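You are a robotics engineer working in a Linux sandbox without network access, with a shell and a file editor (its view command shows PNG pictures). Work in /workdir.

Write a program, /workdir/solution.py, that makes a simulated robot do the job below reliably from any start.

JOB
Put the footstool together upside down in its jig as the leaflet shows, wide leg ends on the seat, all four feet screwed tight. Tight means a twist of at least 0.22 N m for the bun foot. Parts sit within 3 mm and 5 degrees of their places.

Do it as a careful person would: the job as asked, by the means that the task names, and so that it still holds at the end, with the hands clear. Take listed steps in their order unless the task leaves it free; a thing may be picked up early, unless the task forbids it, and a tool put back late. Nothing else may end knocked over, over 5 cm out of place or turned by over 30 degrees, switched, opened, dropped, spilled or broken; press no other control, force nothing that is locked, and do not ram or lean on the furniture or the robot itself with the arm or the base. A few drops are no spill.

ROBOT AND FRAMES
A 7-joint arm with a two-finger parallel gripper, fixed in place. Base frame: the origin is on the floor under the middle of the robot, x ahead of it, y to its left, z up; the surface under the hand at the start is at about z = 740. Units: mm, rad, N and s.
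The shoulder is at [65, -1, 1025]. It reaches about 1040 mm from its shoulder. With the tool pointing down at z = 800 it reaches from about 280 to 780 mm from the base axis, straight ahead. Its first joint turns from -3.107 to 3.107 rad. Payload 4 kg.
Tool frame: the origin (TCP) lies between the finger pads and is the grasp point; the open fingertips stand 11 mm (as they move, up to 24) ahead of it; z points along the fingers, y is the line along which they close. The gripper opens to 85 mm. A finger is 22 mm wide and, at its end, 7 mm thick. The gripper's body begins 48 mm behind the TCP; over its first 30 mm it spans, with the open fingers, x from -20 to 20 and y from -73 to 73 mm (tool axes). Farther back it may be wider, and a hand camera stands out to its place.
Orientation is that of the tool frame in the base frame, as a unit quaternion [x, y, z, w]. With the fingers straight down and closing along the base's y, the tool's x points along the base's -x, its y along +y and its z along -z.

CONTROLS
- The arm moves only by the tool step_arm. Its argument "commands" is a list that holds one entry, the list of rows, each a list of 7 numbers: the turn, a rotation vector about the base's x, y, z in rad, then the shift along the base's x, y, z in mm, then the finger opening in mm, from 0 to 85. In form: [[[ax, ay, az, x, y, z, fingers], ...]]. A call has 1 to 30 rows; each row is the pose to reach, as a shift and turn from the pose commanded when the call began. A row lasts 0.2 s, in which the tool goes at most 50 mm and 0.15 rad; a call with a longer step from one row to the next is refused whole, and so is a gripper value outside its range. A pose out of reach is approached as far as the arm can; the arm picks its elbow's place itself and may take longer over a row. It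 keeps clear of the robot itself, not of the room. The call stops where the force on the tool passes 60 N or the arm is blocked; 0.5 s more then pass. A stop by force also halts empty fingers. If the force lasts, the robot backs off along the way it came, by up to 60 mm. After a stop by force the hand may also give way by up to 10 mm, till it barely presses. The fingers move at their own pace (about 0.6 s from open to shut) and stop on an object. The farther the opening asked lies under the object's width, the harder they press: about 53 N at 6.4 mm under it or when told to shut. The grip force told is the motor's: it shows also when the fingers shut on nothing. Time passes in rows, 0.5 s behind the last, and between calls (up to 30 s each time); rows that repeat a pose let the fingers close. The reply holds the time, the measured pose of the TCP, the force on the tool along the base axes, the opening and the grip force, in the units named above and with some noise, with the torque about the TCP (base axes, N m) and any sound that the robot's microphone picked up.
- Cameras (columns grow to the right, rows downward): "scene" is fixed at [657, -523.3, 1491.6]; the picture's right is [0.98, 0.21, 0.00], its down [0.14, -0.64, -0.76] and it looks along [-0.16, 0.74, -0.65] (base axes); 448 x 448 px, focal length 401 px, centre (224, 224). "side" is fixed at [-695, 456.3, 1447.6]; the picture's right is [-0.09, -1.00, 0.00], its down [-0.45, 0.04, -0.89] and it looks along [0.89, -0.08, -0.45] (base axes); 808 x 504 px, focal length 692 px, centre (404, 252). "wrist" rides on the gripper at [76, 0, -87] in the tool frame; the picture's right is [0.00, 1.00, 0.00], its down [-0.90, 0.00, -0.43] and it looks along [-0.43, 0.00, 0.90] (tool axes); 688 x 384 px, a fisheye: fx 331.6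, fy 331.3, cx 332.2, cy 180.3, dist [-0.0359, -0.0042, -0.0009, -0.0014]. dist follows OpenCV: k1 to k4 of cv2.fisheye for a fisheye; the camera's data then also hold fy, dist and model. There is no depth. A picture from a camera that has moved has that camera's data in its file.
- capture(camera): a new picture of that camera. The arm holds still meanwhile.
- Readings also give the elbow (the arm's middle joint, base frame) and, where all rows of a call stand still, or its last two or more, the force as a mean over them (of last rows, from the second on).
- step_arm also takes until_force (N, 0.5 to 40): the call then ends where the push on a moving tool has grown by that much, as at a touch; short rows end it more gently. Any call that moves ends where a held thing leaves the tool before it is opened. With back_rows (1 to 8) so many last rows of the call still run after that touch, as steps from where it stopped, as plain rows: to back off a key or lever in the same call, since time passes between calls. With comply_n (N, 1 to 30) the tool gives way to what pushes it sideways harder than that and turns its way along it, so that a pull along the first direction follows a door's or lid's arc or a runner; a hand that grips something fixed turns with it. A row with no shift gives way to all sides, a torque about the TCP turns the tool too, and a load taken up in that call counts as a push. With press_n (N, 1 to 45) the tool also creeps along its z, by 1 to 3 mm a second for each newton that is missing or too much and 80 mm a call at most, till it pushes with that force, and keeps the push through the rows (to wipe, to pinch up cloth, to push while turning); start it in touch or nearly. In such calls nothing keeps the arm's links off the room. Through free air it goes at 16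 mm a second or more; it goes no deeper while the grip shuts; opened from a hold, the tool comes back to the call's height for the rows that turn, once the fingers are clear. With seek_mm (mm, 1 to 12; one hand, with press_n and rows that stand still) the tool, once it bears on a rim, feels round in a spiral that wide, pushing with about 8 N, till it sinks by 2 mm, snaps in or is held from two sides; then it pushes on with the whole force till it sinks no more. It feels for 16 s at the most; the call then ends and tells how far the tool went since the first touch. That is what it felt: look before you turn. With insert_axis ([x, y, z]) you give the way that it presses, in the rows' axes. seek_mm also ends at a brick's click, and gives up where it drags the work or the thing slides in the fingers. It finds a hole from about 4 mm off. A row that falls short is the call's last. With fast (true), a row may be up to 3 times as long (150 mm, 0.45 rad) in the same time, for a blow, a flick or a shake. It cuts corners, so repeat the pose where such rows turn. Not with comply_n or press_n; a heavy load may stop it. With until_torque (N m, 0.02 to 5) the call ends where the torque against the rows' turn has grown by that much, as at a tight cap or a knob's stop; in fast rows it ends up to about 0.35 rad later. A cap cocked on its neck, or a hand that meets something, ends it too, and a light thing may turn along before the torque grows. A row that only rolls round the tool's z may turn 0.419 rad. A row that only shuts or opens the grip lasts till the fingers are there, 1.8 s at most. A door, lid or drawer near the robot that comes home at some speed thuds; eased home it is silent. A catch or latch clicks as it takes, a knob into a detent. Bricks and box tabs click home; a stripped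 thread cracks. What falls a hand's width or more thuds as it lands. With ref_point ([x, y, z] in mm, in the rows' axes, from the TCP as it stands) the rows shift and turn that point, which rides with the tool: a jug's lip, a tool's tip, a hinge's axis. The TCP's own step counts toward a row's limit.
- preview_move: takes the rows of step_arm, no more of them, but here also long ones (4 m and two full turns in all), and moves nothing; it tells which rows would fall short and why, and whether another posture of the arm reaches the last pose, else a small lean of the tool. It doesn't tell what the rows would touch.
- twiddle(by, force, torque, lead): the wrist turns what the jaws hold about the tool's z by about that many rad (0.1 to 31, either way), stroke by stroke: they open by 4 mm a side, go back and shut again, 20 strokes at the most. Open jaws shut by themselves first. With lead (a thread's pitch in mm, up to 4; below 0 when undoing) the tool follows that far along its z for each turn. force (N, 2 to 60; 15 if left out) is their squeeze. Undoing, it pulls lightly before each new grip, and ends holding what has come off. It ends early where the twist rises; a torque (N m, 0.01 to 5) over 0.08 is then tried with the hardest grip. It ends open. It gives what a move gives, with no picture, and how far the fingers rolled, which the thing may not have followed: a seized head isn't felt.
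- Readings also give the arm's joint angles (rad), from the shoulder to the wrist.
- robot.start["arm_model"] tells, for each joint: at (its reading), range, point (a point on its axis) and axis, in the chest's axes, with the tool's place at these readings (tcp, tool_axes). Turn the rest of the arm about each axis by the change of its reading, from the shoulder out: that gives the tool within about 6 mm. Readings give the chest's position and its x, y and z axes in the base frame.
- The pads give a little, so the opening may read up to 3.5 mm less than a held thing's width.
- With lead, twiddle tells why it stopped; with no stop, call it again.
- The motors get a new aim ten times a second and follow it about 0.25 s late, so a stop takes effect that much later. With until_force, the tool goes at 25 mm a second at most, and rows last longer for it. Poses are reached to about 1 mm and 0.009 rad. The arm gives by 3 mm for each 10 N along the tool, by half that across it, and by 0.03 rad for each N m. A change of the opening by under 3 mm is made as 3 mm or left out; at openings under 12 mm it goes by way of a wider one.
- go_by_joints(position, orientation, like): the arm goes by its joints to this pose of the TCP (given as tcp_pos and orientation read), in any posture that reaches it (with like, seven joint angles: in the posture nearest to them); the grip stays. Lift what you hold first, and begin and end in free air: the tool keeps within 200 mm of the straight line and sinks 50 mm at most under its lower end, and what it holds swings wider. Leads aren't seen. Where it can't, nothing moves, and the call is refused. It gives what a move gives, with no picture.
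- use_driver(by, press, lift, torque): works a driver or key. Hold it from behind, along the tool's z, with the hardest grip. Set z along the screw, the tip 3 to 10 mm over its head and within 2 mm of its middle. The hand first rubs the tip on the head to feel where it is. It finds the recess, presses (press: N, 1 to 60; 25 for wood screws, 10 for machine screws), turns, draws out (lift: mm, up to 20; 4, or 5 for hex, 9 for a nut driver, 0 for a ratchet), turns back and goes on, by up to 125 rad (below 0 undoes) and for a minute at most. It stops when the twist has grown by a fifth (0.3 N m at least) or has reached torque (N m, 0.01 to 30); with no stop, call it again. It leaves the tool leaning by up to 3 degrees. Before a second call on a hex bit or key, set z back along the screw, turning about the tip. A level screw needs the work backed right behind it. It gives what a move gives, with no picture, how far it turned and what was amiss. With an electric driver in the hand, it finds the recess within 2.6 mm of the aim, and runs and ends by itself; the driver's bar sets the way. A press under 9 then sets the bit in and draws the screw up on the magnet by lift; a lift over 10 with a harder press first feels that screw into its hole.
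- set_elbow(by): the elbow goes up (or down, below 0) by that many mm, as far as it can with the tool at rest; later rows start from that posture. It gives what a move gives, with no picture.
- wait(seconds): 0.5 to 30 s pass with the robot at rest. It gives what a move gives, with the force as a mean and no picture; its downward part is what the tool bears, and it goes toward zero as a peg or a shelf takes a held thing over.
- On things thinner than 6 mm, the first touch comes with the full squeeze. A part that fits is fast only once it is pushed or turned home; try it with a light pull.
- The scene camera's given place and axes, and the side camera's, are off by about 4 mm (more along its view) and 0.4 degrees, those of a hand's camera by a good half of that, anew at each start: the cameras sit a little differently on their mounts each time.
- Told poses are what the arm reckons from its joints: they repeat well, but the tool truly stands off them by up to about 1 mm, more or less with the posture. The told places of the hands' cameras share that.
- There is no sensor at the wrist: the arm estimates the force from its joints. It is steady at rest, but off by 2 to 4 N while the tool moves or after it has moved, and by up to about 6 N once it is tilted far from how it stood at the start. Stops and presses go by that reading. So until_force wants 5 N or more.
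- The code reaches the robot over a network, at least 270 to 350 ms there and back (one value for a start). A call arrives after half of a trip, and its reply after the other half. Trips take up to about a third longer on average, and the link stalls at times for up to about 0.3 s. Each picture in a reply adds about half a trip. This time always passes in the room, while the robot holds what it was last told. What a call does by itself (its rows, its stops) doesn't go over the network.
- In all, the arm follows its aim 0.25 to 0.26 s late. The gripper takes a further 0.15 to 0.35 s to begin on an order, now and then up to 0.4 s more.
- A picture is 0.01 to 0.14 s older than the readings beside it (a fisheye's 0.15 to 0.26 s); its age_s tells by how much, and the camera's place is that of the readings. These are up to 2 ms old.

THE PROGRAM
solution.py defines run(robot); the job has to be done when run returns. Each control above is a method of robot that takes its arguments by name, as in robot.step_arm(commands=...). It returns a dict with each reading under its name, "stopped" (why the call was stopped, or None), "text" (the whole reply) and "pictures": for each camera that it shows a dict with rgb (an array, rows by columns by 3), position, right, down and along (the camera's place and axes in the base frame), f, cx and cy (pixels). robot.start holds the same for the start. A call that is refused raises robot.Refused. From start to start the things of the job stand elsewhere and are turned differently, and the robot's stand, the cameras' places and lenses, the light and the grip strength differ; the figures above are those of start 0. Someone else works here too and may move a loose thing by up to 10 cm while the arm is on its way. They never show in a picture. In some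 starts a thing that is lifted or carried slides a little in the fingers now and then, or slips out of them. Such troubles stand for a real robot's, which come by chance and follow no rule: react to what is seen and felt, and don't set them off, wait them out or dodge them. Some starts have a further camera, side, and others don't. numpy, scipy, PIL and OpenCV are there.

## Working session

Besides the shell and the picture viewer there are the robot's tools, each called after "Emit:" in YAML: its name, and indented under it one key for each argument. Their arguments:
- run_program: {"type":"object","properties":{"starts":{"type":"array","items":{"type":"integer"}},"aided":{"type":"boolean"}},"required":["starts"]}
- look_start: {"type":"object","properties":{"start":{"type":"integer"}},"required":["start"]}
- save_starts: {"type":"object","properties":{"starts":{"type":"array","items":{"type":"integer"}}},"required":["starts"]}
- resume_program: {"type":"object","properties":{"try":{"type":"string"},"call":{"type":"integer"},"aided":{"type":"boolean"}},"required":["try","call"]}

Start 0 reads:
time_s: 0.0
tcp_pos: [143.8, 403.1, 1109.8]
orientation: [-0.001, 1.0, 0.002, 0.0]
ft_force: [0.0, 0.0, 0.0]
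torque: [0.0, 0.0, 0.0]
gripper_width: 85.1
finger_force: 0.1
joint angles: [1.415, 0.23, 0.072, 1.389, -0.017, 1.52, 1.798]
elbow: [80.0, 95.0, 1434.1]
chest position: [0.1, 0.1, 1024.9]
chest axes: [[1.0, 0.0004, 0.0], [-0.0004, 1.0, 0.0], [0.0, 0.0, 1.0]]
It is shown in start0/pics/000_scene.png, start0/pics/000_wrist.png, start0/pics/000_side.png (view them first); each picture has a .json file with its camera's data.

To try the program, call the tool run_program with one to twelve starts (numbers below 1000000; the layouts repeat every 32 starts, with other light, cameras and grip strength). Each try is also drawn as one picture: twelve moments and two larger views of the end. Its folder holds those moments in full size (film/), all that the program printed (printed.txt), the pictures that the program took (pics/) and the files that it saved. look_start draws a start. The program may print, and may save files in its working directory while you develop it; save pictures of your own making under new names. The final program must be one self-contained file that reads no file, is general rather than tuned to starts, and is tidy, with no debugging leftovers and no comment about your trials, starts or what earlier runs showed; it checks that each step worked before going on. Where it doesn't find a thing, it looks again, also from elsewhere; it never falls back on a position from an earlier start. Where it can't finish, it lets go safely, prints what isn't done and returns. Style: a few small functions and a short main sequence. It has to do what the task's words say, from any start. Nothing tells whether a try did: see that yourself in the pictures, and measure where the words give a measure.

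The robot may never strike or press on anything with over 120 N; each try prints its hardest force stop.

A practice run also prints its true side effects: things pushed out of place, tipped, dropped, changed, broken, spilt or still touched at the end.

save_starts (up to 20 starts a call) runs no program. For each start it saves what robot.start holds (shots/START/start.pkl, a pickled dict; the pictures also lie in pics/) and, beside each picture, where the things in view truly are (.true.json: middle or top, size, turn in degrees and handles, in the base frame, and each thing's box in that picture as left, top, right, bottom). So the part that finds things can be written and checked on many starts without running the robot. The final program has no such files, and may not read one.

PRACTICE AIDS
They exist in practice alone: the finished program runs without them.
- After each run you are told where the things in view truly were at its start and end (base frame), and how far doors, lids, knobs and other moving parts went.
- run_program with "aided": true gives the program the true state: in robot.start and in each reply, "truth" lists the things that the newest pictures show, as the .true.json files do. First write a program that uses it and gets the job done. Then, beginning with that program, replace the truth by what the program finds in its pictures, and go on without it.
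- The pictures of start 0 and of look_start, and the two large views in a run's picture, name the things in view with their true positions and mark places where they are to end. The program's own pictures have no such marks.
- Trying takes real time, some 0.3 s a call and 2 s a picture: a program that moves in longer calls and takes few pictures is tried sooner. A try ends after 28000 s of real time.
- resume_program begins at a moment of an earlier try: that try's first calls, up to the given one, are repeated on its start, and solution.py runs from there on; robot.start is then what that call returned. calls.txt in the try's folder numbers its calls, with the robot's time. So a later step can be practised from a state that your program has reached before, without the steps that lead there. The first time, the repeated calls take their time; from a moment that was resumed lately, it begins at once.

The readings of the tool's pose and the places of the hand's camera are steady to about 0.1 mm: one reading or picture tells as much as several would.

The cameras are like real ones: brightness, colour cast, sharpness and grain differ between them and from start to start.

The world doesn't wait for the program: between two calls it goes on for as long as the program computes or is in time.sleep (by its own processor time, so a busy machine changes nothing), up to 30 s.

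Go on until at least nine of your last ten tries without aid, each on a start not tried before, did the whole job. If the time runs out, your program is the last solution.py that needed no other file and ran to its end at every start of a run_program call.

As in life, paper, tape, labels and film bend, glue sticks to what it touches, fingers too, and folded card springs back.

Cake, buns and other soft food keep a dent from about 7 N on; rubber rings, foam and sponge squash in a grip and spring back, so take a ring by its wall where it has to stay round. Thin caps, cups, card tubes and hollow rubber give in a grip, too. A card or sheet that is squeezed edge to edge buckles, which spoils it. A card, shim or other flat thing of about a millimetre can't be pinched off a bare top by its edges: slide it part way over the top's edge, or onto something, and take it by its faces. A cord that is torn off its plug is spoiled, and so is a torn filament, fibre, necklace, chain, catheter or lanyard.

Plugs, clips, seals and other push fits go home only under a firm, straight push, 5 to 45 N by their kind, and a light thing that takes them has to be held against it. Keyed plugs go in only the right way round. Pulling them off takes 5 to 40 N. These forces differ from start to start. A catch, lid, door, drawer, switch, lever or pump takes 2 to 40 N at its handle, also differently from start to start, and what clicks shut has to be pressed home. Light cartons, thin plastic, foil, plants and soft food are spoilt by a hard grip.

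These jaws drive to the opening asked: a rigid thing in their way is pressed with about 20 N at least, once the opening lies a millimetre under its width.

```bash
cd /workdir && ls -laR . | head -60 && for f in start0/pics/*.json; do echo $f; cat $f; echo; done; nproc; python3 -V; pip list 2>/dev/null
```

```text
.:
total 16
drwxr-xr-x  4 agent agent 4096 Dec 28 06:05 .
drwxr-xr-x 22 root  root  4096 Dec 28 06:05 ..
drwxr-xr-x  2 agent agent 4096 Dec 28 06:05 pics
drwxr-xr-x  3 agent agent 4096 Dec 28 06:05 start0

./pics:
total 8
drwxr-xr-x 2 agent agent 4096 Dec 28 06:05 .
drwxr-xr-x 4 agent agent 4096 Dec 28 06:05 ..

./start0:
total 12
drwxr-xr-x 3 agent agent 4096 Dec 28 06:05 .
drwxr-xr-x 4 agent agent 4096 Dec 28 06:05 ..
drwxr-xr-x 2 agent agent 4096 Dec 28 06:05 pics

./start0/pics:
total 1236
drwxr-xr-x 2 agent agent   4096 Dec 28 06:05 .
drwxr-xr-x 3 agent agent   4096 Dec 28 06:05 ..
-rw-r--r-- 1 agent agent    194 Jan  1  1970 000_scene.json
-rw-r--r-- 1 agent agent 297648 Jan  1  1970 000_scene.png
-rw-r--r-- 1 agent agent    197 Jan  1  1970 000_side.json
-rw-r--r-- 1 agent agent 540509 Jan  1  1970 000_side.png
-rw-r--r-- 1 agent agent    271 Jan  1  1970 000_wrist.json
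-rw-r--r-- 1 agent agent 401716 Jan  1  1970 000_wrist.png
start0/pics/000_scene.json
{"position": [657.0, -523.3, 1491.6], "right": [0.9766, 0.2149, 0.0], "down": [0.1399, -0.6358, -0.759], "along": [-0.1631, 0.7413, -0.651], "f": 401.1, "cx": 224.0, "cy": 224.0, "age_s": 0.099}
start0/pics/000_side.json
{"position": [-695.0, 456.3, 1447.6], "right": [-0.0898, -0.996, 0.0], "down": [-0.4481, 0.0404, -0.8931], "along": [0.8895, -0.0802, -0.4499], "f": 692.4, "cx": 404.0, "cy": 252.0, "age_s": 0.074}
start0/pics/000_wrist.json
{"position": [68.8, 402.7, 1196.2], "right": [-0.0021, 1.0, 0.0031], "down": [0.9025, 0.0006, 0.4308], "along": [0.4308, 0.0037, -0.9025], "f": 331.6, "cx": 332.2, "cy": 180.3, "fy": 331.3, "dist": [-0.0359, -0.0042, -0.0009, -0.0014], "model": "fisheye", "age_s": 0.201}
2
Python 3.13.15
```

View /workdir/start0/pics/000_scene.png

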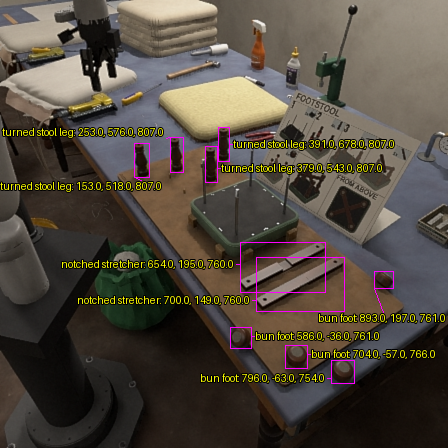

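View /workdir/start0/pics/000_wrist.png

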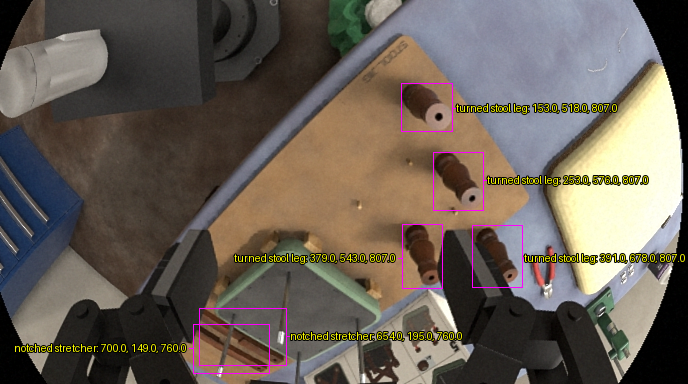

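View /workdir/start0/pics/000_side.png

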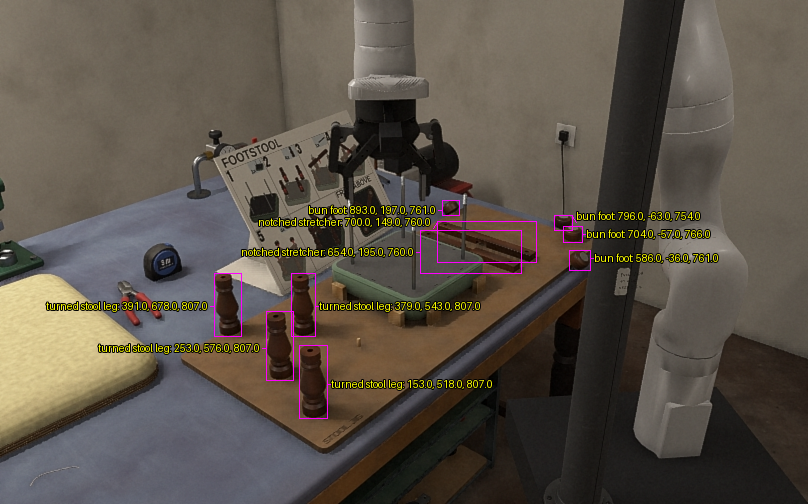

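Emit:
save_starts:
  starts: [0,1,2,3,4,5,6,7,8,9,10,11,12,13,14,15,16,17,18,19]

```text
shots/0: start.pkl, pics/000_scene.true.json, pics/000_wrist.true.json, pics/000_side.true.json
shots/1: start.pkl, pics/000_scene.true.json, pics/000_wrist.true.json, pics/000_side.true.json
shots/2: start.pkl, pics/000_scene.true.json, pics/000_wrist.true.json, pics/000_side.true.json
shots/3: start.pkl, pics/000_scene.true.json, pics/000_wrist.true.json, pics/000_side.true.json
shots/4: start.pkl, pics/000_scene.true.json, pics/000_wrist.true.json, pics/000_side.true.json
shots/5: start.pkl, pics/000_scene.true.json, pics/000_wrist.true.json, pics/000_side.true.json
shots/6: start.pkl, pics/000_scene.true.json, pics/000_wrist.true.json, pics/000_side.true.json
shots/7: start.pkl, pics/000_scene.true.json, pics/000_wrist.true.json, pics/000_side.true.json
shots/8: start.pkl, pics/000_scene.true.json, pics/000_wrist.true.json, pics/000_side.true.json
shots/9: start.pkl, pics/000_scene.true.json, pics/000_wrist.true.json, pics/000_side.true.json
shots/10: start.pkl, pics/000_scene.true.json, pics/000_wrist.true.json, pics/000_side.true.json
shots/11: start.pkl, pics/000_scene.true.json, pics/000_wrist.true.json, pics/000_side.true.json
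shots/12: start.pkl, pics/000_scene.true.json, pics/000_wrist.true.json, pics/000_side.true.json
shots/13: start.pkl, pics/000_scene.true.json, pics/000_wrist.true.json, pics/000_side.true.json
shots/14: start.pkl, pics/000_scene.true.json, pics/000_wrist.true.json, pics/000_side.true.json
shots/15: start.pkl, pics/000_scene.true.json, pics/000_wrist.true.json, pics/000_side.true.json
shots/16: start.pkl, pics/000_scene.true.json, pics/000_wrist.true.json, pics/000_side.true.json
shots/17: start.pkl, pics/000_scene.true.json, pics/000_wrist.true.json, pics/000_side.true.json
shots/18: start.pkl, pics/000_scene.true.json, pics/000_wrist.true.json, pics/000_side.true.json
shots/19: start.pkl, pics/000_scene.true.json, pics/000_wrist.true.json, pics/000_side.true.json
```

```bash
cd /workdir && python3 -c "
import numpy, scipy, PIL, cv2
print(numpy.__version__, scipy.__version__, PIL.__version__, cv2.__version__)
"; python3 -c "import matplotlib" ; python3 -c "import sklearn"; python3 -c "import torch"; python3 -c "import numba"; which gcc g++ cc; free -g; ls -R shots | head -40
```

```text
2.3.5 1.16.1 12.3.0 4.12.0
               total        used        free      shared  buff/cache   available
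Mem:               3           0           3           0           0           3
Swap:              0           0           0
shots:
0
1
10
11
12
13
14
15
16
17
18
19
2
3
4
5
6
7
8
9

shots/0:
pics
start.pkl

shots/0/pics:
000_scene.json
000_scene.png
000_scene.true.json
000_side.json
000_side.png
000_side.true.json
000_wrist.json
000_wrist.png
000_wrist.true.json

shots/1:
pics
start.pklTraceback (most recent call last):
  File "<string>", line 1, in <module>
    import matplotlib
ModuleNotFoundError: No module named 'matplotlib'
Traceback (most recent call last):
  File "<string>", line 1, in <module>
    import sklearn
ModuleNotFoundError: No module named 'sklearn'
Traceback (most recent call last):
  File "<string>", line 1, in <module>
    import torch
ModuleNotFoundError: No module named 'torch'
Traceback (most recent call last):
  File "<string>", line 1, in <module>
    import numba
ModuleNotFoundError: No module named 'numba'
which: no gcc in (/usr/local/sbin:/usr/local/bin:/usr/sbin:/usr/bin:/sbin:/bin)
which: no g++ in (/usr/local/sbin:/usr/local/bin:/usr/sbin:/usr/bin:/sbin:/bin)
which: no cc in (/usr/local/sbin:/usr/local/bin:/usr/sbin:/usr/bin:/sbin:/bin)
```

Emit:
save_starts:
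  starts: [20,21,22,23,24,25,26,27,28,29,30,31]

```text
shots/20: start.pkl, pics/000_scene.true.json, pics/000_wrist.true.json, pics/000_side.true.json
shots/21: start.pkl, pics/000_scene.true.json, pics/000_wrist.true.json, pics/000_side.true.json
shots/22: start.pkl, pics/000_scene.true.json, pics/000_wrist.true.json, pics/000_side.true.json
shots/23: start.pkl, pics/000_scene.true.json, pics/000_wrist.true.json, pics/000_side.true.json
shots/24: start.pkl, pics/000_scene.true.json, pics/000_wrist.true.json, pics/000_side.true.json
shots/25: start.pkl, pics/000_scene.true.json, pics/000_wrist.true.json, pics/000_side.true.json
shots/26: start.pkl, pics/000_scene.true.json, pics/000_wrist.true.json, pics/000_side.true.json
shots/27: start.pkl, pics/000_scene.true.json, pics/000_wrist.true.json, pics/000_side.true.json
shots/28: start.pkl, pics/000_scene.true.json, pics/000_wrist.true.json, pics/000_side.true.json
shots/29: start.pkl, pics/000_scene.true.json, pics/000_wrist.true.json, pics/000_side.true.json
shots/30: start.pkl, pics/000_scene.true.json, pics/000_wrist.true.json, pics/000_side.true.json
shots/31: start.pkl, pics/000_scene.true.json, pics/000_wrist.true.json, pics/000_side.true.json
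```

```bash
cd /workdir && cat shots/0/pics/000_scene.true.json; echo; cat shots/0/pics/000_wrist.true.json; echo; python3 -c "
import pickle
d=pickle.load(open('shots/0/start.pkl','rb'))
for k,v in d.items():
    if k=='pictures':
        for c,p in v.items():
            print(c,{a:(b if a!='rgb' else b.shape) for a,b in p.items()})
    else: print(k,v)
"
```

```text
{"time_s": 0.0, "things": [{"name": "turned stool leg", "centre": [253.0, 576.0, 807.0], "size": [39.0, 39.0, 110.0], "yaw": 174.0, "tilt": 0, "foot_top_z": [752.0, 862.0], "box": [170, 137, 183, 172]}, {"name": "turned stool leg", "centre": [379.0, 543.0, 807.0], "size": [39.0, 39.0, 110.0], "yaw": 77.0, "tilt": 0, "foot_top_z": [752.0, 862.0], "box": [205, 146, 217, 182]}, {"name": "turned stool leg", "centre": [153.0, 518.0, 807.0], "size": [39.0, 39.0, 110.0], "yaw": 68.0, "tilt": 0, "foot_top_z": [752.0, 862.0], "box": [134, 143, 149, 177]}, {"name": "turned stool leg", "centre": [391.0, 678.0, 807.0], "size": [39.0, 39.0, 110.0], "yaw": 180.0, "tilt": 0, "foot_top_z": [752.0, 862.0], "box": [218, 127, 229, 161]}, {"name": "notched stretcher", "centre": [654.0, 195.0, 760.0], "size": [253.0, 26.0, 16.0], "yaw": 45.0, "tilt": 0, "foot_top_z": [752.0, 768.0], "box": [240, 242, 325, 292]}, {"name": "notched stretcher", "centre": [700.0, 149.0, 760.0], "size": [253.0, 26.0, 16.0], "yaw": 45.0, "tilt": 180, "foot_top_z": [752.0, 768.0], "box": [256, 257, 344, 311]}, {"name": "bun foot", "centre": [704.0, -57.0, 766.0], "size": [42.0, 42.0, 28.0], "yaw": 77.0, "tilt": 0, "foot_top_z": [752.0, 780.0], "box": [285, 345, 307, 368]}, {"name": "bun foot", "centre": [796.0, -63.0, 754.0], "size": [42.0, 42.0, 28.0], "yaw": -70.0, "tilt": 0, "foot_top_z": [740.0, 768.0], "box": [331, 360, 354, 383]}, {"name": "bun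 foot", "centre": [586.0, -36.0, 761.0], "size": [42.0, 42.0, 28.0], "yaw": -49.0, "tilt": 42, "foot_top_z": [735.0, 786.0], "box": [230, 327, 251, 348]}, {"name": "bun foot", "centre": [893.0, 197.0, 761.0], "size": [42.0, 42.0, 28.0], "yaw": -38.0, "tilt": 43, "foot_top_z": [734.0, 788.0], "box": [374, 271, 393, 288]}]}
{"time_s": 0.0, "things": [{"name": "turned stool leg", "centre": [253.0, 576.0, 807.0], "size": [39.0, 39.0, 110.0], "yaw": 174.0, "tilt": 0, "foot_top_z": [752.0, 862.0], "box": [433, 152, 483, 210]}, {"name": "turned stool leg", "centre": [379.0, 543.0, 807.0], "size": [39.0, 39.0, 110.0], "yaw": 77.0, "tilt": 0, "foot_top_z": [752.0, 862.0], "box": [402, 224, 442, 288]}, {"name": "turned stool leg", "centre": [153.0, 518.0, 807.0], "size": [39.0, 39.0, 110.0], "yaw": 68.0, "tilt": 0, "foot_top_z": [752.0, 862.0], "box": [401, 83, 452, 131]}, {"name": "turned stool leg", "centre": [391.0, 678.0, 807.0], "size": [39.0, 39.0, 110.0], "yaw": 180.0, "tilt": 0, "foot_top_z": [752.0, 862.0], "box": [472, 225, 522, 287]}, {"name": "notched stretcher", "centre": [654.0, 195.0, 760.0], "size": [253.0, 26.0, 16.0], "yaw": 45.0, "tilt": 0, "foot_top_z": [752.0, 768.0], "box": [199, 308, 286, 365]}, {"name": "notched stretcher", "centre": [700.0, 149.0, 760.0], "size": [253.0, 26.0, 16.0], "yaw": 45.0, "tilt": 180, "foot_top_z": [752.0, 768.0], "box": [193, 324, 269, 373]}, {"name": "bun foot", "centre": [704.0, -57.0, 766.0], "size": [42.0, 42.0, 28.0], "yaw": 77.0, "tilt": 0, "foot_top_z": [752.0, 780.0]}, {"name": "bun foot", "centre": [796.0, -63.0, 754.0], "size": [42.0, 42.0, 28.0], "yaw": -70.0, "tilt": 0, "foot_top_z": [740.0, 768.0]}, {"name": "bun foot", "centre": [586.0, -36.0, 761.0], "size": [42.0, 42.0, 28.0], "yaw": -49.0, "tilt": 42, "foot_top_z":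 [735.0, 786.0]}, {"name": "bun foot", "centre": [893.0, 197.0, 761.0], "size": [42.0, 42.0, 28.0], "yaw": -38.0, "tilt": 43, "foot_top_z": [734.0, 788.0]}]}
stopped None
text time_s: 0.0
tcp_pos: [143.8, 403.1, 1109.8]
orientation: [-0.001, 1.0, 0.002, 0.0]
ft_force: [0.0, 0.0, 0.0]
torque: [0.0, 0.0, 0.0]
gripper_width: 85.1
finger_force: 0.1
joint angles: [1.415, 0.23, 0.072, 1.389, -0.017, 1.52, 1.798]
elbow: [80.0, 95.0, 1434.1]
chest position: [0.1, 0.1, 1024.9]
chest axes: [[1.0, 0.0004, 0.0], [-0.0004, 1.0, 0.0], [0.0, 0.0, 1.0]]
time_s 0.0
tcp_pos [143.8, 403.1, 1109.8]
orientation [-0.001, 1.0, 0.002, 0.0]
ft_force [0.0, 0.0, 0.0]
torque [0.0, 0.0, 0.0]
gripper_width 85.1
finger_force 0.1
joint angles [1.415, 0.23, 0.072, 1.389, -0.017, 1.52, 1.798]
elbow [80.0, 95.0, 1434.1]
chest position [0.1, 0.1, 1024.9]
chest axes [[1.0, 0.0004, 0.0], [-0.0004, 1.0, 0.0], [0.0, 0.0, 1.0]]
scene {'position': array([ 657. , -523.3, 1491.6]), 'right': array([0.9766, 0.2149, 0.    ]), 'down': array([ 0.1399, -0.6358, -0.759 ]), 'along': array([-0.1631,  0.7413, -0.651 ]), 'f': 401.1, 'cx': 224.0, 'cy': 224.0, 'age_s': 0.099, 'rgb': (448, 448, 3)}
wrist {'position': array([  68.8,  402.7, 1196.2]), 'right': array([-0.0021,  1.    ,  0.0031]), 'down': array([9.025e-01, 6.000e-04, 4.308e-01]), 'along': array([ 0.4308,  0.0037, -0.9025]), 'f': 331.6, 'cx': 332.2, 'cy': 180.3, 'fy': 331.3, 'dist': array([-0.0359, -0.0042, -0.0009, -0.0014]), 'model': 'fisheye', 'age_s': 0.201, 'rgb': (384, 688, 3)}
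side {'position': array([-695. ,  456.3, 1447.6]), 'right': array([-0.0898, -0.996 ,  0.    ]), 'down': array([-0.4481,  0.0404, -0.8931]), 'along': array([ 0.8895, -0.0802, -0.4499]), 'f': 692.4, 'cx': 404.0, 'cy': 252.0, 'age_s': 0.074, 'rgb': (504, 808, 3)}
arm_model {'at': [1.41494, 0.23038, 0.07086, 1.38841, -0.01658, 1.52001, 1.79734], 'range': [[-3.05433, 3.05433], [-2.19911, 2.19911], [-3.05433, 3.05433], [0.03491, 2.53073], [-3.05433, 3.05433], [-2.04204, 2.04204], [-3.05433, 3.05433]], 'point': [[60.0, 0.0, -128.4], [65.3, -0.8, 0.0], [79.1, 45.6, 204.8], [80.3, 94.5, 409.5], [120.7, 298.9, 399.5], [144.2, 402.0, 394.5], [144.1, 402.6, 227.1]], 'axis': [[0.0, 0.0, 1.0], [-0.9879, 0.1553, 0.0], [-0.0355, -0.2256, -0.9736], [-0.9747, 0.2229, -0.0162], [-0.2234, -0.9736, 0.0475], [-0.9747, 0.2237, 0.0005], [-0.0003, -0.0034, 1.0]], 'slides': [False, False, False, False, False, False, False], 'tcp': [144.1, 403.1, 85.0], 'tool_axes': [[-1.0, -0.0009, -0.0003], [-0.0009, 1.0, 0.0034], [0.0003, 0.0034, -1.0]]}
```

```bash
cd /workdir && mkdir -p tmp && python3 -c "
import pickle, json, numpy as np, cv2
for s in range(32):
    d=pickle.load(open(f'shots/{s}/start.pkl','rb'))
    t=json.load(open(f'shots/{s}/pics/000_scene.true.json'))
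    print(s, d['tcp_pos'], d['orientation'], list(k for k in d if k in ('scene','side','wrist')), d['scene']['position'], d['scene']['f'], d['scene']['rgb'].shape, d['chest position'], d['wrist']['f'])
    for th in t['things']:
        print('    ',th['name'][:10],th['centre'],th['size'],th['yaw'],th['tilt'],th['foot_top_z'])
" > tmp/all.txt; head -130 tmp/all.txt
```

```text
Traceback (most recent call last):
  File "<string>", line 6, in <module>
    print(s, d['tcp_pos'], d['orientation'], list(k for k in d if k in ('scene','side','wrist')), d['scene']['position'], d['scene']['f'], d['scene']['rgb'].shape, d['chest position'], d['wrist']['f'])
                                                                                                  ~^^^^^^^^^
KeyError: 'scene'
```

```bash
cd /workdir && python3 -c "
import pickle, json, numpy as np, cv2
for k in range(3):
    ims=[]
    for s in range(12*k,min(32,12*k+12)):
        d=pickle.load(open(f'shots/{s}/start.pkl','rb'))
        im=cv2.resize(d['scene']['rgb'][:,:,::-1],(448,448)).copy()
        cv2.putText(im,str(s),(5,25),0,0.8,(0,255,255),2)
        ims.append(im)
    while len(ims)<12: ims.append(ims[0]*0)
    cv2.imwrite(f'tmp/m{k}.png',np.vstack([np.hstack(ims[i*4:i*4+4]) for i in range(3)]))
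d=pickle.load(open(f'shots/0/start.pkl','rb'))
im=d['side']['rgb'][:,:,::-1]
cv2.imwrite('tmp/a.png',cv2.resize(im[100:320,200:620],None,fx=4,fy=4,interpolation=cv2.INTER_CUBIC))
"
```

```text
Traceback (most recent call last):
  File "<string>", line 7, in <module>
    im=cv2.resize(d['scene']['rgb'][:,:,::-1],(448,448)).copy()
                  ~^^^^^^^^^
KeyError: 'scene'
```

View /workdir/tmp/m0.png

```text
The path /workdir/tmp/m0.png does not exist. Please provide a valid path.
```

```bash
cd /workdir && python3 -c "
import pickle, json, numpy as np, cv2
for s in range(32):
    d=pickle.load(open(f'shots/{s}/start.pkl','rb'))
    P=d['pictures']
    t=json.load(open(f'shots/{s}/pics/000_scene.true.json'))
    print(s, d['tcp_pos'], d['orientation'], list(P), P['scene']['position'], P['scene']['f'], P['scene']['rgb'].shape, d['chest position'], P['wrist']['f'])
    for th in t['things']:
        print('    ',th['name'][:10],th['centre'],th['size'],th['yaw'],th['tilt'],th['foot_top_z'])
" > tmp/all.txt; head -130 tmp/all.txt; grep -v '^  ' tmp/all.txt
```

```text
0 [143.8, 403.1, 1109.8] [-0.001, 1.0, 0.002, 0.0] ['scene', 'wrist', 'side'] [ 657.  -523.3 1491.6] 401.1 (448, 448, 3) [0.1, 0.1, 1024.9] 331.6
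     turned sto [253.0, 576.0, 807.0] [39.0, 39.0, 110.0] 174.0 0 [752.0, 862.0]
     turned sto [379.0, 543.0, 807.0] [39.0, 39.0, 110.0] 77.0 0 [752.0, 862.0]
     turned sto [153.0, 518.0, 807.0] [39.0, 39.0, 110.0] 68.0 0 [752.0, 862.0]
     turned sto [391.0, 678.0, 807.0] [39.0, 39.0, 110.0] 180.0 0 [752.0, 862.0]
     notched st [654.0, 195.0, 760.0] [253.0, 26.0, 16.0] 45.0 0 [752.0, 768.0]
     notched st [700.0, 149.0, 760.0] [253.0, 26.0, 16.0] 45.0 180 [752.0, 768.0]
     bun foot [704.0, -57.0, 766.0] [42.0, 42.0, 28.0] 77.0 0 [752.0, 780.0]
     bun foot [796.0, -63.0, 754.0] [42.0, 42.0, 28.0] -70.0 0 [740.0, 768.0]
     bun foot [586.0, -36.0, 761.0] [42.0, 42.0, 28.0] -49.0 42 [735.0, 786.0]
     bun foot [893.0, 197.0, 761.0] [42.0, 42.0, 28.0] -38.0 43 [734.0, 788.0]
1 [432.2, -157.2, 1080.1] [0.0, 1.0, 0.0, 0.0] ['scene', 'wrist', 'side'] [  38.8 -804.7 1515.7] 481.2 (448, 448, 3) [-0.1, -0.1, 1024.8] 331.6
     turned sto [321.0, 127.0, 807.0] [39.0, 39.0, 110.0] 28.0 0 [752.0, 862.0]
     turned sto [579.0, 151.0, 807.0] [39.0, 39.0, 110.0] -3.0 0 [752.0, 862.0]
     turned sto [315.0, 240.0, 807.0] [39.0, 39.0, 110.0] 116.0 0 [752.0, 862.0]
     turned sto [561.0, 223.0, 807.0] [39.0, 39.0, 110.0] -39.0 0 [752.0, 862.0]
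     notched st [450.0, -325.0, 760.0] [253.0, 26.0, 16.0] 0.0 0 [752.0, 768.0]
     notched st [450.0, -390.0, 760.0] [253.0, 26.0, 16.0] 0.0 180 [752.0, 768.0]
     bun foot [321.0, -468.0, 766.0] [42.0, 42.0, 28.0] -26.0 0 [752.0, 780.0]
     bun foot [409.0, -449.0, 766.0] [42.0, 42.0, 28.0] -156.0 0 [752.0, 780.0]
     bun foot [376.0, -548.0, 766.0] [42.0, 42.0, 28.0] 45.0 0 [752.0, 780.0]
     bun foot [500.0, -498.0, 766.0] [42.0, 42.0, 28.0] 78.0 0 [752.0, 780.0]
     padded sto [460.0, -130.0, 850.0] [230.0, 230.0, 196.0] -90.0 0 [752.0, 948.0]
     stool jig [430.0, -130.0, 761.0] [880.0, 360.0, 42.0] -90.0 0 [740.0, 782.0]
     footstool  [764.0, -155.0, 873.0] [420.0, 193.0, 265.0] -81.0 0 [740.0, 1005.0]
2 [197.2, 387.9, 1021.3] [0.0, 1.0, 0.0, 0.0] ['scene', 'wrist', 'side'] [ 693.5 -411.5 1534.2] 435.2 (448, 448, 3) [0.1, -0.1, 1024.9] 331.6
     turned sto [262.0, 585.0, 807.0] [39.0, 39.0, 110.0] -165.0 0 [752.0, 862.0]
     turned sto [380.0, 605.0, 807.0] [39.0, 39.0, 110.0] -153.0 0 [752.0, 862.0]
     turned sto [295.0, 527.0, 807.0] [39.0, 39.0, 110.0] -39.0 0 [752.0, 862.0]
     turned sto [440.0, 690.0, 807.0] [39.0, 39.0, 110.0] 114.0 0 [752.0, 862.0]
     notched st [689.0, 230.0, 760.0] [253.0, 26.0, 16.0] 45.0 0 [752.0, 768.0]
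     notched st [735.0, 184.0, 760.0] [253.0, 26.0, 16.0] 45.0 180 [752.0, 768.0]
     bun foot [735.0, 5.0, 766.0] [42.0, 42.0, 28.0] 31.0 0 [752.0, 780.0]
     bun foot [757.0, 127.0, 766.0] [42.0, 42.0, 28.0] -172.0 0 [752.0, 780.0]
     bun foot [605.0, 68.0, 766.0] [42.0, 42.0, 28.0] -152.0 0 [752.0, 780.0]
     bun foot [894.0, 120.0, 766.0] [42.0, 42.0, 28.0] -169.0 0 [752.0, 780.0]
     padded sto [559.0, 375.0, 850.0] [230.0, 230.0, 196.0] -45.0 0 [752.0, 948.0]
     stool jig [537.0, 354.0, 761.0] [880.0, 360.0, 42.0] -45.0 0 [740.0, 782.0]
3 [455.3, 65.5, 1105.1] [-0.001, 1.0, 0.0, 0.001] ['scene', 'wrist', 'side'] [-221.7  476.5 1427.2] 445.6 (448, 448, 3) [0.1, 0.1, 1024.7] 331.6
     turned sto [288.0, 409.0, 807.0] [39.0, 39.0, 110.0] -12.0 0 [752.0, 862.0]
     turned sto [346.0, 523.0, 807.0] [39.0, 39.0, 110.0] -133.0 0 [752.0, 862.0]
     turned sto [189.0, 338.0, 807.0] [39.0, 39.0, 110.0] 153.0 0 [752.0, 862.0]
     turned sto [375.0, 469.0, 807.0] [39.0, 39.0, 110.0] -141.0 0 [752.0, 862.0]
     notched st [619.0, 89.0, 760.0] [253.0, 26.0, 16.0] 45.0 0 [752.0, 768.0]
     notched st [665.0, 43.0, 760.0] [253.0, 26.0, 16.0] 45.0 180 [752.0, 768.0]
     bun foot [657.0, -61.0, 766.0] [42.0, 42.0, 28.0] -171.0 0 [752.0, 780.0]
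     bun foot [781.0, -132.0, 754.0] [42.0, 42.0, 28.0] 179.0 0 [740.0, 768.0]
     bun foot [717.0, -10.0, 766.0] [42.0, 42.0, 28.0] -86.0 0 [752.0, 780.0]
     bun foot [814.0, -54.0, 766.0] [42.0, 42.0, 28.0] 149.0 0 [752.0, 780.0]
     padded sto [488.0, 234.0, 850.0] [230.0, 230.0, 196.0] -45.0 0 [752.0, 948.0]
     stool jig [467.0, 212.0, 761.0] [880.0, 360.0, 42.0] -45.0 0 [740.0, 782.0]
4 [522.1, -30.8, 1026.1] [0.004, 1.0, 0.003, 0.001] ['scene', 'wrist', 'side'] [ 154.3 -831.6 1544.7] 496.0 (448, 448, 3) [0.0, -0.0, 1024.8] 331.6
     turned sto [418.0, 213.0, 807.0] [39.0, 39.0, 110.0] 42.0 0 [752.0, 862.0]
     turned sto [572.0, 183.0, 807.0] [39.0, 39.0, 110.0] 27.0 0 [752.0, 862.0]
     turned sto [345.0, 202.0, 807.0] [39.0, 39.0, 110.0] -28.0 0 [752.0, 862.0]
     turned sto [510.0, 240.0, 807.0] [39.0, 39.0, 110.0] -90.0 0 [752.0, 862.0]
     notched st [450.0, -275.0, 760.0] [253.0, 26.0, 16.0] 0.0 0 [752.0, 768.0]
     notched st [450.0, -340.0, 760.0] [253.0, 26.0, 16.0] 0.0 180 [752.0, 768.0]
     bun foot [315.0, -419.0, 766.0] [42.0, 42.0, 28.0] 38.0 0 [752.0, 780.0]
     bun foot [298.0, -508.0, 766.0] [42.0, 42.0, 28.0] -174.0 0 [752.0, 780.0]
     bun foot [463.0, -532.0, 760.0] [42.0, 42.0, 28.0] 131.0 42 [731.0, 790.0]
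     bun foot [573.0, -510.0, 766.0] [42.0, 42.0, 28.0] -47.0 0 [752.0, 780.0]
     padded sto [460.0, -80.0, 850.0] [230.0, 230.0, 196.0] -90.0 0 [752.0, 948.0]
     stool jig [430.0, -80.0, 761.0] [880.0, 360.0, 42.0] -90.0 0 [740.0, 782.0]
     footstool  [762.0, -106.0, 873.0] [420.0, 193.0, 265.0] -85.0 0 [740.0, 1005.0]
5 [460.2, -7.4, 1117.7] [0.0, 1.0, 0.0, 0.001] ['scene', 'wrist', 'side'] [-193.2  390.1 1589.3] 416.4 (448, 448, 3) [0.0, -0.1, 1024.8] 331.6
     turned sto [279.0, 431.0, 807.0] [39.0, 39.0, 110.0] -122.0 0 [752.0, 862.0]
     turned sto [419.0, 597.0, 807.0] [39.0, 39.0, 110.0] 161.0 0 [752.0, 862.0]
     turned sto [239.0, 481.0, 807.0] [39.0, 39.0, 110.0] -157.0 0 [752.0, 862.0]
     turned sto [383.0, 675.0, 807.0] [39.0, 39.0, 110.0] 111.0 0 [752.0, 862.0]
     notched st [654.0, 194.0, 760.0] [253.0, 26.0, 16.0] 45.0 0 [752.0, 768.0]
     notched st [700.0, 148.0, 760.0] [253.0, 26.0, 16.0] 45.0 180 [752.0, 768.0]
     bun foot [718.0, 8.0, 766.0] [42.0, 42.0, 28.0] 131.0 0 [752.0, 780.0]
     bun foot [649.0, -48.0, 766.0] [42.0, 42.0, 28.0] -142.0 0 [752.0, 780.0]
     bun foot [774.0, 117.0, 766.0] [42.0, 42.0, 28.0] -45.0 0 [752.0, 780.0]
     bun foot [898.0, 175.0, 766.0] [42.0, 42.0, 28.0] -31.0 0 [752.0, 780.0]
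6 [256.0, 381.6, 1044.7] [0.0, 1.0, 0.0, 0.0] ['scene', 'wrist', 'side'] [ 665.4 -354.8 1706.4] 449.5 (448, 448, 3) [-0.0, -0.1, 1024.8] 331.6
     turned sto [191.0, 447.0, 807.0] [39.0, 39.0, 110.0] -78.0 0 [752.0, 862.0]
     turned sto [438.0, 604.0, 759.0] [39.0, 39.0, 110.0] 136.0 94 [727.0, 791.0]
     turned sto [232.0, 298.0, 807.0] [39.0, 39.0, 110.0] -111.0 0 [752.0, 862.0]
     turned sto [293.0, 530.0, 807.0] [39.0, 39.0, 110.0] -35.0 0 [752.0, 862.0]
     notched st [619.0, 89.0, 760.0] [253.0, 26.0, 16.0] 45.0 0 [752.0, 768.0]
     notched st [665.0, 43.0, 760.0] [253.0, 26.0, 16.0] 45.0 180 [752.0, 768.0]
     bun foot [594.0, -128.0, 766.0] [42.0, 42.0, 28.0] 115.0 0 [752.0, 780.0]
     bun foot [760.0, -81.0, 766.0] [42.0, 42.0, 28.0] -96.0 0 [752.0, 780.0]
     bun foot [677.0, -184.0, 766.0] [42.0, 42.0, 28.0] -141.0 0 [752.0, 780.0]
     bun foot [835.0, -27.0, 766.0] [42.0, 42.0, 28.0] -55.0 0 [752.0, 780.0]
     padded sto [488.0, 234.0, 850.0] [230.0, 230.0, 196.0] -45.0 0 [752.0, 948.0]
     stool jig [467.0, 212.0, 761.0] [880.0, 360.0, 42.0] -45.0 0 [740.0, 782.0]
7 [449.5, -97.5, 1047.4] [0.0, 1.0, 0.0, 0.0] ['scene', 'wrist', 'side'] [-152.7  366.  1678. ] 503.9 (448, 448, 3) [0.0, 0.0, 1024.9] 331.6
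     turned sto [187.0, 424.0, 807.0] [39.0, 39.0, 110.0] -90.0 0 [752.0, 862.0]
     turned sto [321.0, 666.0, 807.0] [39.0, 39.0, 110.0] 148.0 0 [752.0, 862.0]
     turned sto [174.0, 557.0, 807.0] [39.0, 39.0, 110.0] 41.0 0 [752.0, 862.0]
     turned sto [293.0, 543.0, 807.0] [39.0, 39.0, 110.0] -177.0 0 [752.0, 862.0]
     notched st [583.0, 195.0, 760.0] [253.0, 26.0, 16.0] 45.0 0 [752.0, 768.0]
     notched st [629.0, 149.0, 760.0] [253.0, 26.0, 16.0] 45.0 180 [752.0, 768.0]
     bun foot [627.0, 15.0, 766.0] [42.0, 42.0, 28.0] 59.0 0 [752.0, 780.0]
     bun foot [654.0, 90.0, 766.0] [42.0, 42.0, 28.0] -15.0 0 [752.0, 780.0]
     bun foot [715.0, -68.0, 754.0] [42.0, 42.0, 28.0] 78.0 0 [740.0, 768.0]
     bun foot [847.0, 94.0, 760.0] [42.0, 42.0, 28.0] 147.0 37 [734.0, 786.0]
8 [409.2, -108.9, 1104.8] [0.001, 1.0, -0.001, -0.002] ['scene', 'wrist', 'side'] [-248.   475.6 1545.2] 428.1 (448, 448, 3) [0.1, 0.1, 1024.7] 331.6
     turned sto [204.0, 308.0, 807.0] [39.0, 39.0, 110.0] -2.0 0 [752.0, 862.0]
     turned sto [344.0, 426.0, 807.0] [39.0, 39.0, 110.0] -91.0 0 [752.0, 862.0]
     turned sto [166.0, 443.0, 807.0] [39.0, 39.0, 110.0] -164.0 0 [752.0, 862.0]
     turned sto [424.0, 476.0, 807.0] [39.0, 39.0, 110.0] -72.0 0 [752.0, 862.0]
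     notched st [619.0, 88.0, 760.0] [253.0, 26.0, 16.0] 45.0 0 [752.0, 768.0]
     notched st [665.0, 42.0, 760.0] [253.0, 26.0, 16.0] 45.0 180 [752.0, 768.0]
     bun foot [622.0, -166.0, 766.0] [42.0, 42.0, 28.0] -48.0 0 [752.0, 780.0]
     bun foot [644.0, -81.0, 766.0] [42.0, 42.0, 28.0] 46.0 0 [752.0, 780.0]
     bun foot [786.0, -43.0, 766.0] [42.0, 42.0, 28.0] 22.0 0 [752.0, 780.0]
     bun foot [845.0, 70.0, 766.0] [42.0, 42.0, 28.0] -169.0 0 [752.0, 780.0]
9 [417.0, 52.5, 1078.1] [0.0, 1.0, 0.0, 0.0] ['scene', 'wrist', 'side'] [  34.5  644.4 1454.6] 530.0 (448, 448, 3) [-0.0, -0.0, 1025.0] 331.6
     turned sto [377.0, 350.0, 807.0] [39.0, 39.0, 110.0] -103.0 0 [752.0, 862.0]
     turned sto [547.0, 205.0, 807.0] [39.0, 39.0, 110.0] 23.0 0 [752.0, 862.0]
     turned sto [338.0, 280.0, 807.0] [39.0, 39.0, 110.0] -35.0 0 [752.0, 862.0]
     turned sto [491.0, 269.0, 807.0] [39.0, 39.0, 110.0] -99.0 0 [752.0, 862.0]
     notched st [450.0, -225.0, 760.0] [253.0, 26.0, 16.0] 0.0 0 [752.0, 768.0]
     notched st [450.0, -290.0, 760.0] [253.0, 26.0, 16.0] 0.0 180 [752.0, 768.0]
     bun foot [293.0, -362.0, 766.0] [42.0, 42.0, 28.0] 146.0 0 [752.0, 780.0]
     bun foot [375.0, -501.0, 754.0] [42.0, 42.0, 28.0] 93.0 0 [740.0, 768.0]
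     bun foot [269.0, -282.0, 766.0] [42.0, 42.0, 28.0] 46.0 0 [752.0, 780.0]
     bun foot [561.0, -444.0, 766.0] [42.0, 42.0, 28.0] -100.0 0 [752.0, 780.0]
     padded sto [460.0, -30.0, 850.0] [230.0, 230.0, 196.0] -90.0 0 [752.0, 948.0]
     stool jig [430.0, -30.0, 761.0] [880.0, 360.0, 42.0] -90.0 0 [740.0, 782.0]
     footstool  [745.0, 61.0, 873.0] [420.0, 193.0, 265.0] -87.0 0 [740.0, 1005.0]
10 [310.8, 292.9, 1024.1] [0.0, 1.0, 0.0, 0.0] ['scene', 'wrist', 'side'] [-417.6  529.5 1438.9] 468.4 (448, 448, 3) [-0.1, 0.0, 1024.7] 331.6
     turned sto [121.0, 409.0, 807.0] [39.0, 39.0, 110.0] -78.0 0 [752.0, 862.0]
     turned sto [264.0, 578.0, 807.0] [39.0, 39.0, 110.0] -116.0 0 [752.0, 862.0]
     turned sto [78.0, 462.0, 807.0] [39.0, 39.0, 110.0] 96.0 0 [752.0, 862.0]
     turned sto [239.0, 652.0, 807.0] [39.0, 39.0, 110.0] 63.0 0 [752.0, 862.0]
0 [143.8, 403.1, 1109.8] [-0.001, 1.0, 0.002, 0.0] ['scene', 'wrist', 'side'] [ 657.  -523.3 1491.6] 401.1 (448, 448, 3) [0.1, 0.1, 1024.9] 331.6
1 [432.2, -157.2, 1080.1] [0.0, 1.0, 0.0, 0.0] ['scene', 'wrist', 'side'] [  38.8 -804.7 1515.7] 481.2 (448, 448, 3) [-0.1, -0.1, 1024.8] 331.6
2 [197.2, 387.9, 1021.3] [0.0, 1.0, 0.0, 0.0] ['scene', 'wrist', 'side'] [ 693.5 -411.5 1534.2] 435.2 (448, 448, 3) [0.1, -0.1, 1024.9] 331.6
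3 [455.3, 65.5, 1105.1] [-0.001, 1.0, 0.0, 0.001] ['scene', 'wrist', 'side'] [-221.7  476.5 1427.2] 445.6 (448, 448, 3) [0.1, 0.1, 1024.7] 331.6
4 [522.1, -30.8, 1026.1] [0.004, 1.0, 0.003, 0.001] ['scene', 'wrist', 'side'] [ 154.3 -831.6 1544.7] 496.0 (448, 448, 3) [0.0, -0.0, 1024.8] 331.6
5 [460.2, -7.4, 1117.7] [0.0, 1.0, 0.0, 0.001] ['scene', 'wrist', 'side'] [-193.2  390.1 1589.3] 416.4 (448, 448, 3) [0.0, -0.1, 1024.8] 331.6
6 [256.0, 381.6, 1044.7] [0.0, 1.0, 0.0, 0.0] ['scene', 'wrist', 'side'] [ 665.4 -354.8 1706.4] 449.5 (448, 448, 3) [-0.0, -0.1, 1024.8] 331.6
7 [449.5, -97.5, 1047.4] [0.0, 1.0, 0.0, 0.0] ['scene', 'wrist', 'side'] [-152.7  366.  1678. ] 503.9 (448, 448, 3) [0.0, 0.0, 1024.9] 331.6
8 [409.2, -108.9, 1104.8] [0.001, 1.0, -0.001, -0.002] ['scene', 'wrist', 'side'] [-248.   475.6 1545.2] 428.1 (448, 448, 3) [0.1, 0.1, 1024.7] 331.6
9 [417.0, 52.5, 1078.1] [0.0, 1.0, 0.0, 0.0] ['scene', 'wrist', 'side'] [  34.5  644.4 1454.6] 530.0 (448, 448, 3) [-0.0, -0.0, 1025.0] 331.6
10 [310.8, 292.9, 1024.1] [0.0, 1.0, 0.0, 0.0] ['scene', 'wrist', 'side'] [-417.6  529.5 1438.9] 468.4 (448, 448, 3) [-0.1, 0.0, 1024.7] 331.6
11 [207.1, 409.9, 1029.2] [-0.001, 1.0, 0.0, -0.001] ['scene', 'wrist', 'side'] [ 827.2 -721.5 1811.7] 608.5 (448, 448, 3) [0.1, 0.1, 1024.9] 331.6
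12 [281.7, 363.4, 1067.6] [0.0, 1.0, 0.0, 0.0] ['scene', 'wrist', 'side'] [ 533.2 -462.4 1608.2] 376.7 (448, 448, 3) [-0.1, -0.1, 1024.9] 331.6
13 [444.1, -33.5, 1056.5] [0.001, 1.0, 0.0, 0.004] ['scene', 'wrist', 'side'] [-319.   427.5 1433. ] 487.7 (448, 448, 3) [-0.0, 0.1, 1024.9] 331.6
14 [179.8, 416.4, 1039.4] [0.0, 1.0, 0.0, 0.0] ['scene', 'wrist', 'side'] [ 701.  -851.4 1751.3] 587.8 (448, 448, 3) [-0.2, -0.1, 1024.6] 331.6
15 [439.6, 204.9, 1085.4] [0.0, 1.0, 0.001, 0.0] ['scene', 'wrist', 'side'] [-462.8  566.8 1792.2] 594.8 (448, 448, 3) [-0.1, 0.1, 1024.9] 331.6
16 [124.2, 355.5, 1089.4] [-0.001, 1.0, 0.0, 0.0] ['scene', 'wrist', 'side'] [ 411.1 -457.  1695.5] 431.9 (448, 448, 3) [0.2, 0.2, 1024.7] 331.6
17 [327.7, 322.6, 1064.7] [-0.001, 1.0, 0.0, 0.0] ['scene', 'wrist', 'side'] [ 574.  -555.2 1468.8] 437.3 (448, 448, 3) [0.2, -0.1, 1025.0] 331.6
18 [267.9, -373.7, 1085.8] [0.0, 1.0, 0.0, 0.0] ['scene', 'wrist', 'side'] [-107.4  712.6 1856.8] 615.4 (448, 448, 3) [-0.1, 0.2, 1024.7] 331.6
19 [407.4, 212.9, 1103.9] [0.0, 1.0, 0.0, 0.0] ['scene', 'wrist', 'side'] [ 642.3 -631.1 1415.6] 420.2 (448, 448, 3) [-0.1, -0.1, 1024.9] 331.6
20 [449.2, -7.9, 1039.8] [0.002, 1.0, -0.001, 0.003] ['scene', 'wrist', 'side'] [-552.9  676.4 1641.8] 615.4 (448, 448, 3) [0.1, -0.1, 1024.8] 331.6
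21 [274.8, 368.7, 1028.1] [-0.001, 1.0, 0.001, 0.0] ['scene', 'wrist', 'side'] [ 466.3 -456.6 1578.9] 464.7 (448, 448, 3) [-0.1, 0.1, 1024.8] 331.6
22 [230.2, 398.1, 1023.4] [0.0, 1.0, 0.0, 0.0] ['scene', 'wrist', 'side'] [ 647.4 -471.5 1527.4] 486.7 (448, 448, 3) [0.2, 0.0, 1024.6] 331.6
23 [440.5, -132.9, 1055.5] [-0.001, 1.0, 0.0, 0.001] ['scene', 'wrist', 'side'] [ 803.1 -486.5 1598.6] 449.4 (448, 448, 3) [0.1, 0.1, 1024.9] 331.6
24 [491.0, -92.9, 1061.9] [-0.004, 1.0, -0.001, -0.001] ['scene', 'wrist', 'side'] [-246.1  712.1 1529.9] 414.8 (448, 448, 3) [-0.0, -0.0, 1024.8] 331.6
25 [460.0, 2.9, 1084.0] [0.0, 1.0, 0.0, 0.0] ['scene', 'wrist', 'side'] [-590.9  649.5 1758.2] 605.4 (448, 448, 3) [0.1, 0.1, 1024.7] 331.6
26 [522.3, 151.2, 1085.2] [0.0, 1.0, 0.0, 0.001] ['scene', 'wrist', 'side'] [-379.4  590.8 1478.3] 448.3 (448, 448, 3) [-0.1, -0.0, 1024.9] 331.6
27 [137.9, 408.5, 1018.6] [-0.001, 1.0, 0.0, -0.001] ['scene', 'wrist', 'side'] [ 682.9 -862.5 1713.8] 541.8 (448, 448, 3) [-0.1, 0.0, 1024.9] 331.6
28 [448.2, 102.5, 1115.4] [0.0, 1.0, 0.0, 0.0] ['scene', 'wrist', 'side'] [-214.2  466.4 1579.5] 423.8 (448, 448, 3) [-0.0, -0.2, 1024.8] 331.6
29 [281.2, 363.8, 1098.4] [-0.001, 1.0, 0.001, -0.001] ['scene', 'wrist', 'side'] [ 804.4 -515.1 1460. ] 421.9 (448, 448, 3) [-0.2, 0.2, 1024.8] 331.6
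30 [275.9, 368.0, 1078.3] [0.0, 1.0, 0.0, 0.0] ['scene', 'wrist', 'side'] [ 901.8 -764.6 1751.8] 615.4 (448, 448, 3) [0.1, 0.1, 1024.8] 331.6
31 [457.8, -43.4, 1090.3] [0.0, 1.0, 0.0, 0.001] ['scene', 'wrist', 'side'] [-510.2  661.3 1670.7] 615.4 (448, 448, 3) [0.1, -0.0, 1025.1] 331.6
```

```bash
cd /workdir && python3 -c "
import pickle, json, numpy as np, cv2
for k in range(3):
    ims=[]
    for s in range(12*k,min(32,12*k+12)):
        d=pickle.load(open(f'shots/{s}/start.pkl','rb'))['pictures']
        im=cv2.resize(d['scene']['rgb'][:,:,::-1],(448,448)).copy()
        cv2.putText(im,str(s),(5,25),0,0.8,(0,255,255),2)
        ims.append(im)
    while len(ims)<12: ims.append(ims[0]*0)
    cv2.imwrite(f'tmp/m{k}.png',np.vstack([np.hstack(ims[i*4:i*4+4]) for i in range(3)]))
d=pickle.load(open(f'shots/0/start.pkl','rb'))['pictures']
im=d['side']['rgb'][:,:,::-1]
cv2.imwrite('tmp/a.png',cv2.resize(im[100:320,200:620],None,fx=4,fy=4,interpolation=cv2.INTER_CUBIC))
"
```

```text
(no output)
```

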